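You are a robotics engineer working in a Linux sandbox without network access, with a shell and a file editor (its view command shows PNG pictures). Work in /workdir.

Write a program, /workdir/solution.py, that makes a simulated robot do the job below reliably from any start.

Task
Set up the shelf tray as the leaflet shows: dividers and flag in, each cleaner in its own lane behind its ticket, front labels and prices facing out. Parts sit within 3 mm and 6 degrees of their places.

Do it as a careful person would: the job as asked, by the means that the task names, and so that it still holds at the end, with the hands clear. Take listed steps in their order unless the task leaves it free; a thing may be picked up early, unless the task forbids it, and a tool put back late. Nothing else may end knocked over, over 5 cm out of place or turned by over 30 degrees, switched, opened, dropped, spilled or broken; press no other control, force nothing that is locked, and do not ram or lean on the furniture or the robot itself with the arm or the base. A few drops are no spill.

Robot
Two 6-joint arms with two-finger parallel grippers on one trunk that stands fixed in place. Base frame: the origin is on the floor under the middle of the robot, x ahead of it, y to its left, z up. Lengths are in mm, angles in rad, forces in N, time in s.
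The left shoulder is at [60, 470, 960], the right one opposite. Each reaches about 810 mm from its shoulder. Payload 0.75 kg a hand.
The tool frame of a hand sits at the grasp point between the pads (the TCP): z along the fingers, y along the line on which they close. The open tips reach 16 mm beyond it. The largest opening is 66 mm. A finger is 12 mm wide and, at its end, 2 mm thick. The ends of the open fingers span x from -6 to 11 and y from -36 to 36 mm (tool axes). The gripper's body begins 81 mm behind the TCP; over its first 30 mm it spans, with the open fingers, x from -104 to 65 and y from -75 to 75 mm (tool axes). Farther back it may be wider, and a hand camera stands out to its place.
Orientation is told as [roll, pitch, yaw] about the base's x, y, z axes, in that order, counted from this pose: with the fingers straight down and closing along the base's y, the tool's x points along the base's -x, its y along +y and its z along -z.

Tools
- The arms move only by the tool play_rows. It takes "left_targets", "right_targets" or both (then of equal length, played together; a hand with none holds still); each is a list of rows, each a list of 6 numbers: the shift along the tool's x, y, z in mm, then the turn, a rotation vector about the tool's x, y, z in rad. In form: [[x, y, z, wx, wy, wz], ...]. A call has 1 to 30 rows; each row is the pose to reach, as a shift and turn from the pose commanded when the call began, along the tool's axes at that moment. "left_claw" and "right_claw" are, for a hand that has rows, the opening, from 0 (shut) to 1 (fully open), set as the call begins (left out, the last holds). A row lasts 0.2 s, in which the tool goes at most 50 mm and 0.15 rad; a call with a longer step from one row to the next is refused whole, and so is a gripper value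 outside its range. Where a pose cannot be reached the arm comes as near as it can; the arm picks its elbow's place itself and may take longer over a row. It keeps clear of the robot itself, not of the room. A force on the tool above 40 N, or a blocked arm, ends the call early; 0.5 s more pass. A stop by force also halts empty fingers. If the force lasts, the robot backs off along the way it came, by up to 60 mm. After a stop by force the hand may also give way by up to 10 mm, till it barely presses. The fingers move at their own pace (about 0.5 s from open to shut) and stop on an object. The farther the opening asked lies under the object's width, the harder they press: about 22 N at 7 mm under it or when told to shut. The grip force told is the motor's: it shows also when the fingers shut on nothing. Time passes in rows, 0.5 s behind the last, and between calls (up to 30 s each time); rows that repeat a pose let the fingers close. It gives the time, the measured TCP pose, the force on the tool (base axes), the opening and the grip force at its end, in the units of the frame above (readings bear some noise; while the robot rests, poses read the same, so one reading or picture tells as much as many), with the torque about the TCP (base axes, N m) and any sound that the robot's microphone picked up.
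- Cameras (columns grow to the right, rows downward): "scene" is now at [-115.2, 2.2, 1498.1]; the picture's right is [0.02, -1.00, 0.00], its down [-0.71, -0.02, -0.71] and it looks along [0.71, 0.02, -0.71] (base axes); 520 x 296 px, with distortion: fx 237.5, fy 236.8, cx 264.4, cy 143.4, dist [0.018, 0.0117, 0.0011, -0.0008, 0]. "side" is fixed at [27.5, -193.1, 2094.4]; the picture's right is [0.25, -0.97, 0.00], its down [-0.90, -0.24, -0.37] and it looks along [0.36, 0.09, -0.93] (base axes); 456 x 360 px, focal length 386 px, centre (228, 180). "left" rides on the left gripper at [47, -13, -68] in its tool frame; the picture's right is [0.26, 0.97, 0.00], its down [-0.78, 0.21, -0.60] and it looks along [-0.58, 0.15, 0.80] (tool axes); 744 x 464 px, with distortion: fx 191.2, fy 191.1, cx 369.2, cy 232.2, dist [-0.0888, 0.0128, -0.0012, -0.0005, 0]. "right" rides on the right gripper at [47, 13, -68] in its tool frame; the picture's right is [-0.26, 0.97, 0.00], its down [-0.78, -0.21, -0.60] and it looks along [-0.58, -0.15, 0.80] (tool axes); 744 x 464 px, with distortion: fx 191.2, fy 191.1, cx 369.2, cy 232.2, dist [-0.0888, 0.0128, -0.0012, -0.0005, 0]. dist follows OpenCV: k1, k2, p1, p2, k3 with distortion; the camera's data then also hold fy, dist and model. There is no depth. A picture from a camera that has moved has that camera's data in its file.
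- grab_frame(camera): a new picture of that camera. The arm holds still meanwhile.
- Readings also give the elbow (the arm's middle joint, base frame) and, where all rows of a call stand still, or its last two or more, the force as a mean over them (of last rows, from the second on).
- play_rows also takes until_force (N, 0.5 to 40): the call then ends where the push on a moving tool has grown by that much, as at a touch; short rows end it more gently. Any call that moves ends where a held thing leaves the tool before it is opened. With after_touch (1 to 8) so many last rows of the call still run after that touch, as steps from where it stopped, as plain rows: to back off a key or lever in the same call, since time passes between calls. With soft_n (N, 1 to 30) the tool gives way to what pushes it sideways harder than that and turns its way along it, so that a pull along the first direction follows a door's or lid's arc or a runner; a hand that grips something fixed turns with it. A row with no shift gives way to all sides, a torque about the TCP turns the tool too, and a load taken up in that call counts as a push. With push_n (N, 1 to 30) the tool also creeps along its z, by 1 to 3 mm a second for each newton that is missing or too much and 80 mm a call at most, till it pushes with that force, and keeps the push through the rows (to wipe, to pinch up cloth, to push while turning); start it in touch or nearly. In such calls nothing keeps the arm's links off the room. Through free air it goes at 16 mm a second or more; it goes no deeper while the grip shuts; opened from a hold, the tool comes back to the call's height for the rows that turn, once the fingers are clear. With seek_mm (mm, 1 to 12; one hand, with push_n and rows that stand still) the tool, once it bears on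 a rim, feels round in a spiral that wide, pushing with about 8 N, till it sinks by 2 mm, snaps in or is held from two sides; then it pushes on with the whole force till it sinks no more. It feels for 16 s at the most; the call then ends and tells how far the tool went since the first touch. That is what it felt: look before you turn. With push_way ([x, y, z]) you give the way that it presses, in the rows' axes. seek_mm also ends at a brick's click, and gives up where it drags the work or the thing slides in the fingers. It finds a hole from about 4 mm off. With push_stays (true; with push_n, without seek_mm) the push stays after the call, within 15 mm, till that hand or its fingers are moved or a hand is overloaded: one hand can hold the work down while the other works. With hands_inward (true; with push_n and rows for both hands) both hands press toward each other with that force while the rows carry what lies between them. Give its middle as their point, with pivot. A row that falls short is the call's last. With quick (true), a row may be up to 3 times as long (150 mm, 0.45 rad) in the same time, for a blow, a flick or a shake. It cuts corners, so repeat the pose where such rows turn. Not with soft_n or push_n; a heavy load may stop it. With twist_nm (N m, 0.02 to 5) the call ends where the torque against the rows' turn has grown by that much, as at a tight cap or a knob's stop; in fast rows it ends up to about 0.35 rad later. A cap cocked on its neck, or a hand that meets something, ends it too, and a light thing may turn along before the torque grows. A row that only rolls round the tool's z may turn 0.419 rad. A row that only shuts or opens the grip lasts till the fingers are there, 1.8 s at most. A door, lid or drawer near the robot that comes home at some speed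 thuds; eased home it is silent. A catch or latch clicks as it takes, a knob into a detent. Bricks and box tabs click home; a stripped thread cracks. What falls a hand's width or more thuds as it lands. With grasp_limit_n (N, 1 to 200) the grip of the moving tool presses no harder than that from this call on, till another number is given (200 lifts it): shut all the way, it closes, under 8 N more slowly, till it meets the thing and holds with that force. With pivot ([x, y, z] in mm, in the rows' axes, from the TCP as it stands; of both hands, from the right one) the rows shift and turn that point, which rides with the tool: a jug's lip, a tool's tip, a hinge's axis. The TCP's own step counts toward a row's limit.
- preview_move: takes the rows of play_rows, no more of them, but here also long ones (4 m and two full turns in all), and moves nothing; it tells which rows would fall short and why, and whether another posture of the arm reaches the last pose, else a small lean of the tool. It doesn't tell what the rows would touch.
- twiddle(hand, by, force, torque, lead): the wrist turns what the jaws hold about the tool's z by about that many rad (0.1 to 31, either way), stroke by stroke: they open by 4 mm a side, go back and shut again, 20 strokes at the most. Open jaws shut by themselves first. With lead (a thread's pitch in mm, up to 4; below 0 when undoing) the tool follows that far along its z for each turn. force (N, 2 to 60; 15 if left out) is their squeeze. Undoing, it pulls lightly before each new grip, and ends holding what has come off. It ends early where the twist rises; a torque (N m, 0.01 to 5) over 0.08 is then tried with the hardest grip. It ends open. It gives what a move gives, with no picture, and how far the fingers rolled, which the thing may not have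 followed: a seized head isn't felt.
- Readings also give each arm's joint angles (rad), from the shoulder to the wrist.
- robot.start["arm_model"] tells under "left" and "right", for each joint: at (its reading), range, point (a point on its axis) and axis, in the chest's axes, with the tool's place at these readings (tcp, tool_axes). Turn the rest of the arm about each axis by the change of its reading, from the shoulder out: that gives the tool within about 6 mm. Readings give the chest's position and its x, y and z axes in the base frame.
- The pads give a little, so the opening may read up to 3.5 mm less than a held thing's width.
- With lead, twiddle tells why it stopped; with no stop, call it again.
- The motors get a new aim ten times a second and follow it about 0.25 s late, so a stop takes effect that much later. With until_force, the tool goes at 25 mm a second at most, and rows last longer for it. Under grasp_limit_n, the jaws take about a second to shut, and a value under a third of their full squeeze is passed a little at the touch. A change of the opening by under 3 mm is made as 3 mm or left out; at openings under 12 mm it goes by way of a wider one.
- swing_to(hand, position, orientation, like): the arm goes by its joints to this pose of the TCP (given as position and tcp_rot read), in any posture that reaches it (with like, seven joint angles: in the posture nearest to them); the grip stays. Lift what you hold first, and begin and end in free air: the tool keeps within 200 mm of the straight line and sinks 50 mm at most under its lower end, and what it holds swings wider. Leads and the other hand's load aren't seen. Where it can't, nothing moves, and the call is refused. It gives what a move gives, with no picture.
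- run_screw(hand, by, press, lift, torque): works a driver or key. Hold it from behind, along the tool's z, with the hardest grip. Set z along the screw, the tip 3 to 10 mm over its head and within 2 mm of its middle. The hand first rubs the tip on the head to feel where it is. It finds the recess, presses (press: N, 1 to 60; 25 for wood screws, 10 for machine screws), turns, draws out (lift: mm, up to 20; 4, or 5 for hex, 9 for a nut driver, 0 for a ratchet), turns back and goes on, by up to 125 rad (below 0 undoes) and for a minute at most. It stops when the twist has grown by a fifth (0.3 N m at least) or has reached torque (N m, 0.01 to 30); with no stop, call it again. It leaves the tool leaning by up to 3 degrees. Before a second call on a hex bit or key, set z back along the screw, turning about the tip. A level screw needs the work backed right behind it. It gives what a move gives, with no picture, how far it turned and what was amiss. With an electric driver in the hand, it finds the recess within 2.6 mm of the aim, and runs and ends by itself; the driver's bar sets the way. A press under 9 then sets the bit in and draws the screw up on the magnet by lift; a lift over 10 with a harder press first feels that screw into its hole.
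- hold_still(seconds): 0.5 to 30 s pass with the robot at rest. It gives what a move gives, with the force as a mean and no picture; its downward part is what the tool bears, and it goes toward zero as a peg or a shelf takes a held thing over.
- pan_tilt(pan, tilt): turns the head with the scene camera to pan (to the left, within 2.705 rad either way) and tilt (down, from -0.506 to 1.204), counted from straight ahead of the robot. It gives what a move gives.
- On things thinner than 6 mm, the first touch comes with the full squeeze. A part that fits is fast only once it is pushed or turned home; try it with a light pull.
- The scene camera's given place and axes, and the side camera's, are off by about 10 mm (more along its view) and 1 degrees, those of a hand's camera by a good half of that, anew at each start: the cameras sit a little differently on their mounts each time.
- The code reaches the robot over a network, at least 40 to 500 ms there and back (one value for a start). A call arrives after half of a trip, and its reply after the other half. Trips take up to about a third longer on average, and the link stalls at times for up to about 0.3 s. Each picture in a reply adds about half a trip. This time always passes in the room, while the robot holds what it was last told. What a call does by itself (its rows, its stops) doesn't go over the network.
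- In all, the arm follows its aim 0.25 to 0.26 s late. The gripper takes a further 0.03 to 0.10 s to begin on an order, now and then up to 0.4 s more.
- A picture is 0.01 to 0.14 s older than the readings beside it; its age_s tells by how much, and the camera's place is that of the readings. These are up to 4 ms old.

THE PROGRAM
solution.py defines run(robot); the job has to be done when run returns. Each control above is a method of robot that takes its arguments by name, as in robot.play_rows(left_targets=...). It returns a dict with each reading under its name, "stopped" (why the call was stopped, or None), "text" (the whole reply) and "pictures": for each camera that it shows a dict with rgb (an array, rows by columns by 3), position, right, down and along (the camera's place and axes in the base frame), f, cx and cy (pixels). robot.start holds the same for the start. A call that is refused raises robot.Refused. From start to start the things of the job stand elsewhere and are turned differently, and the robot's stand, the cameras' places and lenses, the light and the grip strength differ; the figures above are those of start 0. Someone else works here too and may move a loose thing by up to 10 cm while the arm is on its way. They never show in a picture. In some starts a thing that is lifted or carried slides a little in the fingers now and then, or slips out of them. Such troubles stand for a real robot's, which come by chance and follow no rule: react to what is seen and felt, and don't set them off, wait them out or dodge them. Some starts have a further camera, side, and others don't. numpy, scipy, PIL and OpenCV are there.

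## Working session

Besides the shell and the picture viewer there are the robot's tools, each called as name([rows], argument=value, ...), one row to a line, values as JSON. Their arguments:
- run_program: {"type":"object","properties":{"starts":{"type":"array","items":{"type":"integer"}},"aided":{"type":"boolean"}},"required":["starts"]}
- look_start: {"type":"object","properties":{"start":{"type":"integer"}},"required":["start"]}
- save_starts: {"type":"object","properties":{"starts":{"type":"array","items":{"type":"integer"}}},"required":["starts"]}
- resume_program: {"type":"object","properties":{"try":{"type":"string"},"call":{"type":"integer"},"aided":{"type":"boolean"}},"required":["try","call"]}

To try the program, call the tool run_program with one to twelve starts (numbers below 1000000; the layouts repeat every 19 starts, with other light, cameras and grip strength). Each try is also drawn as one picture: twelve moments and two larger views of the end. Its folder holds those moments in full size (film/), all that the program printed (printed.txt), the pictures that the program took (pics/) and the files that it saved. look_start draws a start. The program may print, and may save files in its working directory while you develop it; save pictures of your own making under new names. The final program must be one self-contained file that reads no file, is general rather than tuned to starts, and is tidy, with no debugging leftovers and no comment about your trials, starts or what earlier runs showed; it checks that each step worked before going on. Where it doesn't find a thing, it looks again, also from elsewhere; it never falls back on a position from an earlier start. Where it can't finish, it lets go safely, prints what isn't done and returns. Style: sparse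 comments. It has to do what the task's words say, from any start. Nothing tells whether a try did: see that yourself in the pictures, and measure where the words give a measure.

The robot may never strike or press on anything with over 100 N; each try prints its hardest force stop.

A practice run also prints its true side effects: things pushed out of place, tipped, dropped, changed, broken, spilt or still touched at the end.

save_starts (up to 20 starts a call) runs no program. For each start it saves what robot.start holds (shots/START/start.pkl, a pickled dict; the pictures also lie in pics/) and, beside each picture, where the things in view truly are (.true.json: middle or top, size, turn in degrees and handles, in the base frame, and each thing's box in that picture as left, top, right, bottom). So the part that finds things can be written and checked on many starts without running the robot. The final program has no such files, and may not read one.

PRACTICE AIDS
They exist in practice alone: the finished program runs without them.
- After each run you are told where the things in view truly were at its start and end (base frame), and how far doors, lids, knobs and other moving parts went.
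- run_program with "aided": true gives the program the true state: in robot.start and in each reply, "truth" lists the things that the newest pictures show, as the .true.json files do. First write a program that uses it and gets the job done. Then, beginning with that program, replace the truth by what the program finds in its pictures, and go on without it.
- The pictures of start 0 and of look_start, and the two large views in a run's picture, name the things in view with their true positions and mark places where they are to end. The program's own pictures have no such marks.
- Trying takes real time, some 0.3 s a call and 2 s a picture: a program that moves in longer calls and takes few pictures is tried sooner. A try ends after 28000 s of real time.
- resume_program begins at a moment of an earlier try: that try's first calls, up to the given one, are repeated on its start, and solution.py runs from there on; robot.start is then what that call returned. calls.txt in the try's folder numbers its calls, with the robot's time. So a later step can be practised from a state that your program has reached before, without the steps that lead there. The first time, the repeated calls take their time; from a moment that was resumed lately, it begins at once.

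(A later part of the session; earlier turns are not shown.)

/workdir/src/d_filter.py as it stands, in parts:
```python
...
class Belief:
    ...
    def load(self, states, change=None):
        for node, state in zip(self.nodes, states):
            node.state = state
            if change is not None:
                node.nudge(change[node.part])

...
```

```bash
cd /workdir && cat dev/ba.py tmp/scene.py && cat dev/base1.py tmp/run4.py && cat dev/show.py tmp/v1.py
```

```text
# generic bundle adjustment of model parameters: views = [(shot, bodies seen)], all nodes in one Belief
def ba(belief,views,make,th,free,stages=(3,2,2,1.5,1,1,.7,.7),psd=3.,verbose=True,pitch=2.5,extra=None):
    start=belief.save(); n=len(belief.P); x=np.zeros(n); keys=list(free); th0=dict(th)
    w_,V=np.linalg.eigh(belief.P); Lp=V[:,w_>1e-12]*np.sqrt(w_[w_>1e-12]); m=Lp.shape[1]; z=np.zeros(m); nk=len(keys)
    sd=np.array([psd[k] if isinstance(psd,dict) else psd for k in keys],float)
    for stage in stages:
        made=make(th); shapes={k:Shape(p) for k,p in made.items()}
        D={k:[] for k in made}
        for key in keys:
            m2=make({**th,key:th[key]+.01})
            for k in made: D[k].append((np.vstack([p for p,_ in m2[k]])-shapes[k].corners)*100)
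        for node in belief.nodes:
            if getattr(node,'name',None) in shapes: node.shape=shapes[node.name]
        H=np.zeros((nk+m,nk+m)); b=np.zeros(nk+m); res=[]
        for shot,bodies in views:
            o=Outline(shot,bodies,pitch,3000)
            if len(o.P)<5: res.append(np.nan); continue
            r,trust=o.match(shot,stage); A=np.zeros((len(r),nk+m))
            for body in bodies:
                i=o.body==shot.bodies.index(body); T=body.pose()
                A[i,nk:]=o.rows(T)[i]@(body.against(shot.camera)@Lp)
                if body.name in D and nk:
                    d=np.array(D[body.name]); e=body.shape.ends[o.edge[i]]; t=o.t[i]
                    A[i,:nk]=np.einsum('knj,nj->nk',d[:,e[:,0]]*(1-t)+d[:,e[:,1]]*t,o.gain[i]@T[:3,:3])
            w=trust/(1+(r/(.8*stage))**2)**2/(.5+(.35*norm(o.gain))**2)/max(1,stage)**2
            H+=(A.T*w)@A; b+=A.T@(w*r); res.append(np.median(np.abs(r[trust>.3])) if (trust>.3).any() else np.nan)
        H+=np.diag(np.r_[1/sd**2,np.ones(m)]); b+=np.r_[[(th0[k]-th[k]) for k in keys]/sd**2 if nk else [],-z]
        if extra: extra(H,b,keys,th)
        e=np.linalg.solve(H,b)
        for k,v in zip(keys,e): th[k]+=v
        z+=e[nk:]; belief.load(belief.save(),Lp@e[nk:])
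    s=np.sqrt(np.diag(inv(H)))
    made=make(th)
    for node in belief.nodes:
        if getattr(node,'name',None) in made: node.shape=Shape(made[node.name])
    if verbose: print(' '.join(f'{k}={th[k]:.2f}({v:.2f})' for k,v in zip(keys,s))); print('res',np.array(res))
    return th
MOUNTS=pickle.load(open('/workdir/tmp/fing.pkl','rb'))[1]
def told_mount(side):
    s=1 if side=='left' else -1
    U,_,V=np.linalg.svd(np.array([[.256*s,-.7756,-.577],[.9667,.2055*s,.1526*s],[0,-.5968,.8024]]))
    return frame((47.55,-12.63*s,-67.95),U@V)
def crop(im,uv,pad=25,S=2,size=None):
    lo=np.maximum((uv.min(0)-pad)*S,0).astype(int); hi=((uv.max(0)+pad)*S).astype(int); c=im[lo[1]:hi[1],lo[0]:hi[0]]
    if size: k=min(size[0]/c.shape[1],size[1]/c.shape[0]); c=cv2.resize(c,None,fx=k,fy=k,interpolation=cv2.INTER_AREA if k<1 else cv2.INTER_CUBIC)
    return c
__name__='x'
sys_argv=__import__('sys').argv; _a=sys_argv[:]; del sys_argv[1:]
exec(open('tmp/bot.py').read()); exec(open('tmp/lay2.py').read()); sys.argv[:]=_a
TB={k:pickle.load(open(f'tmp/th_{k}.pkl','rb')) for k in MAKE}
CARD,RED,YEL=(135,100,70),(190,30,30),(225,165,20)
TICK=dict(teal=(20,85,90),yellow=YEL,purple=(140,100,200),green=(110,190,130))
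SEAT=dict(teal=(-60,-61),yellow=(-105,10),purple=(-105,-61),green=(-60,10))
def make(t):
    o={}
    o['holder']=[box((t['hx0'],t['hx1']),(t['hy0'],t['hy1']),(0,t['hz']),BLACK),box((-t['fx'],t['fx']),(-t['fy'],t['fy']),(8,t['fz']),BLACK)]
    o['holder']+=[box((-50-t['dx'],-50+t['dx']),(y-t['dy'],y+t['dy']),(8,t['dz']),BLACK) for y in (-118,-158,-198)]
    o['holder']+=[box((x-t['tx'],x+t['tx']),(y-t['ty'],y+t['ty']),(8,t['tz']),BLACK) for x,y in SEAT.values()]
    o['divider']=[box((-t['Dx'],t['Dx']),(-t['Dy'],t['Dy']),(0,t['Dz']),WHITE)]
    for k,c in TICK.items(): o[k]=[box((-t['Tx'],t['Tx']),(-t['Ty'],t['Ty']),(0,t['Tz']),c),box((-2.2,-2),(-t['Py'],t['Py']),(t['P0'],t['P1']),(170,170,165))]
    o['flag']=[box((-t['sx'],t['sx']),(-t['sy'],t['sy']),(0,t['p0']),WHITE),box((-t['px'],t['px']),(-t['py'],t['py']),(t['p0'],t['p1']),RED)]
    X,Y,Z,w=t['cx'],t['cy'],t['cz'],t['cw']
    o['carton']=[box((-X,X),(-Y,Y),(0,4),CARD)]+[box((s*X,s*(X-w)),(-Y,Y),(0,Z if s<0 else t['cb']),CARD) for s in (-1,1)]+[box((-X,X),(s*Y,s*(Y-w)),(0,t['cs']),CARD) for s in (-1,1)]
    o['carton']=[(p@turn(2,rad(t['oa'])).T+[t['ox'],t['oy'],0],c) for p,c in o['carton']]
    o['tray']=[box((-t['bu'],t['bu']),(-t['bv'],t['bv']),(t['b0'],t['bz']),GREY),box((t['su']-6,t['su']+t['st']),(-t['sv'],t['sv']),(t['bz'],t['sz']),SLATE)]
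    o['tray']+=[box((-t['wu'],t['wu']),(t['wi']*s,t['wo']*s),(t['bz'],t['wz']),GREY) for s in (-1,1)]
    o['tray']+=[box((t['pu'],-74),(y-t['pw'],y+t['pw']),(t['bz'],t['pz']),SLATE) for y in LANES]
    ends=(163.9,)+SLOTS+(-163.9,)
    for a,b in zip(ends,ends[1:]): o['tray']+=[box((-74,-t['ri']),(b+2.5,a-2.5),(t['bz'],t['rz']),SLATE),box((t['ki'],t['ko']),(b+2.5,a-2.5),(t['bz'],t['kz']),SLATE)]
    for k in MAKE: o[k]=MAKE[k]({**TB[k],**{n[len(k)+1:]:v for n,v in t.items() if n.startswith(k+'.')}})['b']
    return o
TH0=dict(ox=0,oy=0,oa=0,bu=91,bv=167.5,b0=4,bz=12,su=82,st=6,sv=9,sz=48,wu=74.3,wi=161.4,wo=165.4,wz=57,pu=-85.3,pw=33,pz=28,ri=62,rz=28,ki=62,ko=74,kz=41.5,hx0=-125,hx1=27,hy0=-214,hy1=48,hz=8,fx=6,fy=9,fz=40,dx=74,dy=5,dz=24,tx=5,ty=33,tz=24,Dx=71,Dy=2,Dz=65,Tx=2,Ty=30,Tz=50,Py=27,P0=22,P1=47,sx=3,sy=6,p0=180,p1=235,px=3,py=44,cx=90,cy=174,cz=38,cb=38,cs=38,cw=3)
PACK=[('bath',-8,94,11),('jug',0,0,0),('bleach',8,-90.6,75),('toilet',15.5,-166,-19),('toilet',78,97.2,177),('bleach',85.4,12.4,-35),('bath',91.5,-58.2,85),('jug',100.5,-146,13)]
def world(b,k,th,cart):
    S={n:Shape(p) for n,p in make(th).items()}; T=things(k); get=lambda n:[t for t in T if n in t['name']]
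    tray=Body(b,'tray',S['tray'],None,true_pose(get('tray')[0]),spread((.3,.3,0),(0,0,.3)))
    f=get('flag')[0]; holder=Body(b,'holder',S['holder'],None,upright(*f['centre'][:2],876,rad(f['yaw']+90)),spread((.3,.3,0),(0,0,.3)))
    sd=spread((.1,.1,0),(.2,.2,.1))
    parts=[Body(b,'divider',S['divider'],holder,frame((-50,y,8)),sd) for y in (-118,-158,-198)]+[Body(b,n,S[n],holder,frame((*p,8)),sd) for n,p in SEAT.items()]+[Body(b,'flag',S['flag'],holder,frame((0,0,8)),sd)]
    J=true_pose(min(get('jug'),key=lambda t:t['centre'][0]))@frame((0,0,-4))
    carton=Body(b,'carton',S['carton'],None,J@cart,spread((.4,.4,0),(0,0,.4)))
    bots=[Body(b,n,S[n],carton,inv(cart)@upright(x,y,4,rad(a)),spread((.3,.3,0),(0,0,.3)) if x<99 else spread((8,8,0),(0,0,6))) for n,x,y,a in PACK]
    return tray,holder,parts,carton,bots
FS=[Shape(finger_pieces(s)) for s in (-1,1)]
def view(b,k,l,things_,sd=spread(7,2.2)):
    tag,side,p,last,truth=l
    tool=Node(b,None,told_pose(p)@inv(told_mount(side)),sd); cam=Node(b,tool,MOUNTS[k,side],spread(0,0))
    fs=[Body(b,'f',FS[j],tool,frame((0,s*last[side+'_finger_gap']/2,0))) for j,s in enumerate((-1,1))]
    return Shot(p,cam,fs+things_)
def pose(az,tilt,roll=0):
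    return Rz(np.radians(az))@Ry(-np.radians(tilt))@R0@Rz(np.radians(roll))
LOG=[]; CALLS=[]
def dump():
    pickle.dump(LOG,open('log.pkl','wb')); pickle.dump(CALLS,open('calls.pkl','wb'))
LAST={}
class Arm:
    def __init__(s,robot,name):
        s.r=robot; s.n=name; LAST['r']={k:v for k,v in robot.start.items() if k!='pictures'}
        s.sync()
    @property
    def last(s): return LAST['r']
    def sync(s):
        s.p,s.R=s.meas(); s.q=ik(s.n,s.p,s.R)
    def meas(s):
        return np.array(s.last[s.n+'_position'],float), rpy(*s.last[s.n+'_tcp_rot'])
    def play(s,tag='',**a):
        r=s.r.play_rows(**a); LAST['r']={k:v for k,v in r.items() if k!='pictures'}
        CALLS.append((tag,s.n,a,s.p.copy(),s.R.copy(),s.last))
        pm,Rm=s.meas(); odd=[(k,v) for k,v in s.last.items() if not k.startswith(('left_','right_','time','stopped','text','truth','chest','head'))]
        print(len(CALLS),tag,s.n,'t',r['time_s'],'at',pm.round(1),'cmd',s.p.round(1),'F',r[s.n+'_wrist_force'],'gap',r[s.n+'_finger_gap'],r[s.n+'_gripper_force'],r['stopped'],odd)
        return r
    def go(s,p,R=None,claw=None,v=35,w=0.12,hold=0,lin=False,tag='',**kw):
        R=s.R if R is None else R
        p=np.array(p,float); q=ik(s.n,p,R)
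        assert q is not None and (q>LO).all() and (q<HI).all(),(p,q)
        n=1
        while True:
            if lin:
                rv=Rot.from_matrix(s.R.T@R).as_rotvec()
                P=[(s.p+(p-s.p)*i/n,s.R@Rot.from_rotvec(rv*i/n).as_matrix()) for i in range(n+1)]
            else: P=[fk(s.n,s.q+(q-s.q)*i/n)[:2] for i in range(n+1)]
            if all(np.linalg.norm(a[0]-b[0])<v and Rot.from_matrix(a[1].T@b[1]).magnitude()<w for a,b in zip(P,P[1:])): break
            n+=1
        P=P[1:]+[P[-1]]*hold
        while P:
            part,P=P[:22],P[22:]
            rows=[[float(x) for x in np.r_[s.R.T@(a-s.p),Rot.from_matrix(s.R.T@B).as_rotvec()]] for a,B in part]
            a={s.n+'_targets':rows}
            if claw is not None: a[s.n+'_claw']=claw
            s.p,s.R=part[-1]; s.q=ik(s.n,s.p,s.R)
            s.play(tag,**a,**kw)
            if s.last['stopped']: print(s.last['text']); s.sync(); break
        return s.last
    def to(s,p,R=None,n=2,**kw):
        R=s.R if R is None else R; p=np.array(p,float)
        s.go(p,R,**kw)
        for i in range(n):
            pm,Rm=s.meas()
            if np.linalg.norm(p-pm)<1.5: break
            s.go(s.p+(p-pm),R@Rm.T@s.R,tag='fix',lin=True)
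    def claw(s,c,**kw): return s.play('claw',**{s.n+'_targets':[[0.]*6]*4,s.n+'_claw':c},**kw)
    def snap(s,tag,cam=None,name=None):
        r=s.r.grab_frame(camera=cam or s.n)
        LOG.append((tag,dict(r),dict(s.last)))
        print('  pic',len(LOG)-1,tag,[(t['name'],t['centre'],t['yaw'],t['tilt']) for t in r.get('truth',[]) if name and name in t['name']])
        return r
def run(robot):
    try: main(robot,robot.start['truth'])
    finally: dump()
def fr(t):
    a=t['yaw']+90
    return lambda u,v,z: np.array([*t['centre'][:2],876])+Rz(np.radians(a))@[u,v,z], a
def find(T,name,key=lambda t:t['centre'][0]): return min([t for t in T if name in t['name']],key=key)
G={'bathroom':(10,0),'floor':(10,4),'bleach':(9,0),'toilet':(25,5)}
def main(robot,T):
    L=Arm(robot,'left'); R=Arm(robot,'right'); tray=find(T,'shelf tray'); tr,ta=fr(tray); X=tray['centre'][0]
    for A in (L,R): A.go(A.p+[-10,0,max(0,1170-A.p[2])],pose(0,5,0) if 0 else A.R) if ik(A.n,A.p+[-10,0,max(0,1170-A.p[2])],A.R) is not None else A.go(A.p+[-20,20*np.sign(A.p[1])*(abs(A.p[1])<470),30],pose(0,10,0))
    L.go([230,520,1200],pose(10,25,0)); R.go([230,-520,1200],pose(-10,25,0)); robot.pan_tilt(pan=0,tilt=.8); L.snap('scene','scene'); L.snap('home'); R.snap('home')
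    ho,ha=fr(find(T,'flag')); cf,ca=fr(find(T,'floor'))
    for p,P in ((ho(-170,-90,300),pose(-15,15,0)),(ho(-150,-90,260),pose(-30,45,160)),(tr(-90,90,260),pose(-35,20,0)),(tr(-70,40,170),pose(-45,30,0))):
        if abs(ik('left',p,P)[5])>3: P=P@Rz(.6)
        L.go(p,P); L.snap('survey')
    L.go([230,400,1200],pose(0,25,0))
    for p,P in ((tr(-90,-130,250),pose(35,20,0)),(cf(-60,60,300),pose(20,15,0)),(cf(-60,-90,300),pose(0,15,0)),(cf(-110,-30,240),pose(10,30,0)),(cf(-100,-30,150),pose(10,50,0)),(cf(-40,-30,300),pose(-10,45,160)),(cf(0,30,280),pose(0,50,160)),(cf(-20,-100,280),pose(-20,45,160))):
        if abs(ik('right',p,P)[5])>3: P=P@Rz(-.6)
        R.go(p,P); R.snap('survey')
    R.go([230,-350,1200],pose(20,25,0))
    if X<360 or X>430:
        spot=np.array([X-150,-90,876+50.])
        for k,name in enumerate(('bleach','toilet') if X<360 else ('bathroom','floor')):
            dz,dv=G[name]; t=find(T,name); f,a=fr(t); top=t['foot_top_z'][1]-876; g=f(0,dv,top-dz+6); a=(a+45)%180-45 if name=='toilet' else 0
            R.go(g+[0,0,60],pose(a,0,0),claw=1); R.snap('above',name=name)
            R.to(g,lin=True); R.snap('around',name=name); R.claw(0); R.snap('shut',name=name)
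            R.go(g+[0,0,65],lin=True,v=20); R.snap('lifted',name=name); R.go(g+[-90,0,65],lin=True,v=25)
            h=spot+[0,0,top-dz+2]; AZ=np.degrees(np.arctan2(h[1]+470,h[0]-60)); R.go(h,pose(60,0,0),v=25,lin=True)
            L.to(spot+[-5,62,top/2+25],pose(-85,60,0))
            for ro in range(-165,166,30):
                R.go(h,pose(AZ,0,ro)); L.snap('turn',name=name)
            L.go([260,200,1120],pose(-60,60,0))
            R.go(h,pose(57,0,0)); R.go(h+[-60,-90,-20]); R.claw(1); R.go([230,-350,1200],pose(20,25,0))
    else:
      for name,ro,tilt,v,az0,az1 in (('bathroom',0,60,30,50,55),('floor',180,45,-45,15,25),('bleach',0,35,-125,30,45),('toilet',180,60,-130,-20,25)):
        dz,dv=G[name]; t=find(T,name); f,a=fr(t); top=t['foot_top_z'][1]-876; g=f(0,dv,top-dz); P=pose(az0,tilt,ro)
        R.go(g+[0,0,70]-40*P[:,2],P); R.go(g-40*P[:,2],lin=True); R.snap('above',name=name)
        R.to(g,lin=True); R.snap('around',name=name); R.claw(0); R.snap('shut',name=name)
        R.go(g+[0,0,95],lin=True,v=20); R.snap('lifted',name=name)
        h=tr(10 if name!='toilet' else -35,v,12+top-dz-4); Q=pose(az1,tilt,ro)
        R.go(h+[-20,0,90],Q,v=25,lin=True); R.snap('over',name=name); R.to(h+[0,0,15],lin=True,v=20); R.snap('low',name=name)
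        L.go(tr(-110,v+110,130),pose(-50,40,0)); L.snap('low',name=name)
        R.go(h+[0,0,-15],lin=True,v=3,until_force=5,tag='down'); R.snap('down',name=name); L.snap('down',name=name); R.claw(1); L.snap('open',name=name)
        R.go(R.p-50*Q[:,2]+[0,0,10],lin=True); R.snap('left',name=name); R.go(R.p+[0,0,60]); L.go([260,250,1120],pose(-50,50,0))
import pickle,sys,numpy as np,cv2
def sheet(ims,path,cols=2,scale=1):
    h=max(i.shape[0] for i in ims); w=max(i.shape[1] for i in ims)
    rows=(len(ims)+cols-1)//cols
    W=np.zeros((rows*h,cols*w,3),np.uint8)
    for k,i in enumerate(ims): W[(k//cols)*h:(k//cols)*h+i.shape[0],(k%cols)*w:(k%cols)*w+i.shape[1]]=i
    if scale!=1: W=cv2.resize(W,None,fx=scale,fy=scale,interpolation=cv2.INTER_CUBIC if scale>1 else cv2.INTER_AREA)
    cv2.imwrite(path,W[:,:,::-1])
def load(path):
    out=[]
    for tag,r,last in pickle.load(open(path,'rb')):
        (cam,p),=r['pictures'].items()
        out.append((tag,cam,p,last,r.get('truth')))
    return out
import sys; sys.path.insert(0,'dev')
from show import *
L=load(f'runs/{sys.argv[1]}/log.pkl')
def g(i):
    im=(255*(L[i][2]['rgb']/255.)**.8).astype(np.uint8); cv2.putText(im,f'{i} {L[i][0]} {L[i][1]}',(5,18),0,.6,(255,255,0),2); return im
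sheet([g(int(i)) for i in sys.argv[3].split(',')],sys.argv[2],int(sys.argv[4]) if len(sys.argv)>4 else 2,float(sys.argv[5]) if len(sys.argv)>5 else 1)
```

View /workdir/start0/pics/000_scene.png

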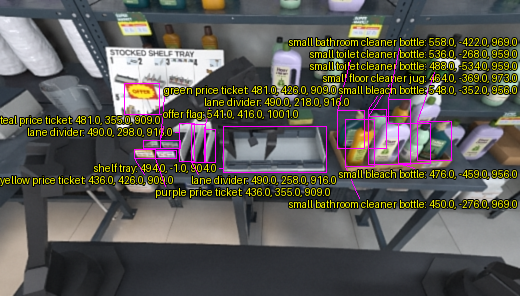

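```bash
cd /workdir && cat tmp/tt.py | head -60; cat tmp/lay2.py; ls runs/007_start7 runs/007_start7/film; python3 -c "
import json;d=json.load(open('shots/0/pics/000_scene.true.json'));print(json.dumps(d)[:3000])"
```

```text
exec(open('dev/lab.py').read())
SETS={'bleach':[('007_start7',range(19,31))],'toilet':[('007_start7',range(35,47))],'bath':[('007_start5',range(19,31)),('006_start17',range(5,13))],'jug':[('007_start5',range(35,47)),('006_start17',range(19,27))]}
KEY={'bleach':'bleach','toilet':'toilet','bath':'bathroom','jug':'jug'}
LOGS={}
def views_of(kind):
    out=[]
    for run,ix in SETS[kind]:
        L=LOGS.get(run) or LOGS.setdefault(run,load(f'runs/{run}/log.pkl'))
        for i in ix:
            tag,cam,p,last,truth=L[i]
            ts=[t for t in truth if KEY[kind] in t['name']]
            if ts: out.append((run,i,p,last,max(ts,key=lambda t:t['centre'][2])))
    return out
if __name__=='__main__':
    ims=[]
    for kind in SETS:
        V=views_of(kind)
        for run,i,p,last,t in V[:12]:
            b=Belief(); cam=Node(b,None,told_pose(p)@inv(told_mount('left'))@MOUNTS[int(run.split('start')[1]),'left'],spread(0,0)); sh=Shot(p,cam,[])
            c=np.array(t['centre']); uv=sh.pixel(c+np.array([[0,0,90],[0,0,-90],[40,40,0],[-40,-40,0],[-40,40,0],[40,-40,0]]))
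            im=crop(canvas(sh,3),uv,15,3,(245,330))[::-1,::-1].copy(); cv2.putText(im,f"{i} {t['yaw']+90:.0f} {t['tilt']}",(2,14),0,.5,(255,255,0),1); ims.append(im)
    sheet(ims[:24],'tmp/a.png',6); sheet(ims[24:],'tmp/b.png',6)
exec(open('dev/lab.py').read())
def things(i):
    out=[]
    for f in sorted(glob.glob(f'shots/{i}/pics/*.true.json')):
        for t in json.load(open(f))['things']:
            if not any(t['name']==o['name'] and t['centre']==o['centre'] for o in out): out.append(t)
    return out
if __name__=='__main__':
  Hs=[];Bs=[]
  for i in range(19):
    T=things(i); names=sorted(set(t['name'] for t in T))
    flag=[t for t in T if 'flag' in t['name']][0]; tray=[t for t in T if 'tray' in t['name']][0]
    parts=sorted([t for t in T if 'divider' in t['name']],key=lambda t:-t['centre'][1])+[[t for t in T if c in t['name']][0] for c in ('teal','yellow','purple','green')]
    P=np.array([t['centre'][:2] for t in parts])-flag['centre'][:2]; a=np.arctan2(*(P[0]-P[2]+P[6]-P[3]+P[4]-P[5])[::-1])-np.pi/2
    a=rad(flag['yaw']+90); Hs.append(P@turn(2,a)[:2,:2])
    B=[t for t in T if 'small' in t['name']]; jug=min([t for t in B if 'jug' in t['name']],key=lambda t:t['centre'][0]); F=true_pose(jug)
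    Q=[(t['name'][6:10],*put(inv(F),t['centre'])[:2].round(),round(np.degrees(wrap(rad(t['yaw']-jug['yaw']))))) for t in B]; Q.sort(key=lambda q:(q[1]>40,-q[2]))
    print(i,'tray',tray['centre'][:2],tray['yaw']+90,'flag',flag['centre'][:2],flag['yaw']+90,'jug',jug['centre'][:2],jug['yaw']+90,' '.join(f'{n}:{x:.0f},{y:.0f},{w}' for n,x,y,w in Q if n!='floo' or x>40))
  print(np.mean(Hs,0),np.std(Hs,0),sep='\n'); print(names)
runs/007_start7:
calls.pkl
calls.txt
film
film.png
log.pkl
pics
printed.txt
solution.py

runs/007_start7/film:
00_0s.png
01_8s.png
02_30s.png
03_42s.png
04_58s.png
05_70s.png
06_92s.png
07_104s.png
08_125s.png
09_141s.png
10_165s.png
11_185s.png
{"time_s": 0.0, "things": [{"name": "shelf tray", "centre": [494.0, -1.0, 904.0], "size": [335.0, 182.0, 57.0], "yaw": -87.0, "tilt": 0, "foot_top_z": [876.0, 933.0], "box": [223, 126, 326, 172]}, {"name": "lane divider", "centre": [490.0, 298.0, 916.0], "size": [4.0, 142.0, 65.0], "yaw": -90.0, "tilt": 0, "foot_top_z": [884.0, 949.0], "box": [179, 123, 194, 161]}, {"name": "lane divider", "centre": [490.0, 258.0, 916.0], "size": [4.0, 142.0, 65.0], "yaw": -90.0, "tilt": 0, "foot_top_z": [884.0, 949.0], "box": [191, 124, 205, 162]}, {"name": "lane divider", "centre": [490.0, 218.0, 916.0], "size": [4.0, 142.0, 65.0], "yaw": -90.0, "tilt": 0, "foot_top_z": [884.0, 949.0], "box": [204, 129, 215, 162]}, {"name": "teal price ticket", "centre": [481.0, 355.0, 909.0], "size": [60.0, 4.0, 50.0], "yaw": -90.0, "tilt": 0, "foot_top_z": [884.0, 934.0], "box": [160, 140, 180, 148]}, {"name": "yellow price ticket", "centre": [436.0, 426.0, 909.0], "size": [60.0, 4.0, 50.0], "yaw": -90.0, "tilt": 0, "foot_top_z": [884.0, 934.0], "box": [134, 149, 155, 158]}, {"name": "purple price ticket", "centre": [436.0, 355.0, 909.0],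 "size": [60.0, 4.0, 50.0], "yaw": -90.0, "tilt": 0, "foot_top_z": [884.0, 934.0], "box": [155, 150, 176, 158]}, {"name": "green price ticket", "centre": [481.0, 426.0, 909.0], "size": [60.0, 4.0, 50.0], "yaw": -90.0, "tilt": 0, "foot_top_z": [884.0, 934.0], "box": [143, 140, 160, 148]}, {"name": "offer flag", "centre": [541.0, 416.0, 1001.0], "size": [88.0, 6.0, 235.0], "yaw": -90.0, "tilt": 0, "foot_top_z": [884.0, 1119.0], "box": [124, 83, 159, 114]}, {"name": "small bathroom cleaner bottle", "centre": [450.0, -276.0, 969.0], "size": [55.0, 34.0, 179.0], "yaw": -76.0, "tilt": 0, "foot_top_z": [880.0, 1059.0], "box": [345, 119, 374, 166]}, {"name": "small floor cleaner jug", "centre": [464.0, -369.0, 973.0], "size": [86.0, 43.0, 186.0], "yaw": -87.0, "tilt": 0, "foot_top_z": [880.0, 1066.0], "box": [368, 116, 410, 164]}, {"name": "small bleach bottle", "centre": [476.0, -459.0, 956.0], "size": [52.0, 52.0, 152.0], "yaw": -12.0, "tilt": 0, "foot_top_z": [880.0, 1032.0], "box": [398, 123, 430, 163]}, {"name": "small toilet cleaner bottle", "centre": [488.0, -534.0, 959.0], "size": [69.0, 36.0, 157.0], "yaw": -106.0, "tilt": 0, "foot_top_z": [880.0, 1037.0], "box": [417, 121, 451, 160]}, {"name": "small toilet cleaner bottle", "centre": [536.0, -268.0, 959.0], "size": [69.0, 36.0, 157.0], "yaw": 90.0, "tilt": 0, "foot_top_z": [880.0, 1037.0], "box": [337, 110, 364, 148]}, {"name": "small bleach bottle", "centre": [548.0, -352.0, 956.0], "size": [52.0, 52.0, 152.0], "yaw": -122.0, "tilt": 0, "foot_top_z": [880.0, 1032.0], "box": [368, 109, 386, 148]}, {"name": "small bathroom cleaner bottle", "centre": [558.0, -422.0, 969.0], "size": [55.0, 34.0, 179.0], "yaw": -2.0, "tilt": 0, "foot_top_z": [880.0, 1059.0], "box": [388, 99, 410, 123]}]}
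```

```bash
cd /workdir && python3 tmp/v1.py 007_start7 tmp/a.png 0,3,4,5,8,10,12,13 2 1 && python3 tmp/v1.py 007_start12 tmp/b.png 15,16,18,20,21,22 2 1; ls runs/007_start7/film
```

```text
00_0s.png
01_8s.png
02_30s.png
03_42s.png
04_58s.png
05_70s.png
06_92s.png
07_104s.png
08_125s.png
09_141s.png
10_165s.png
11_185s.png
```

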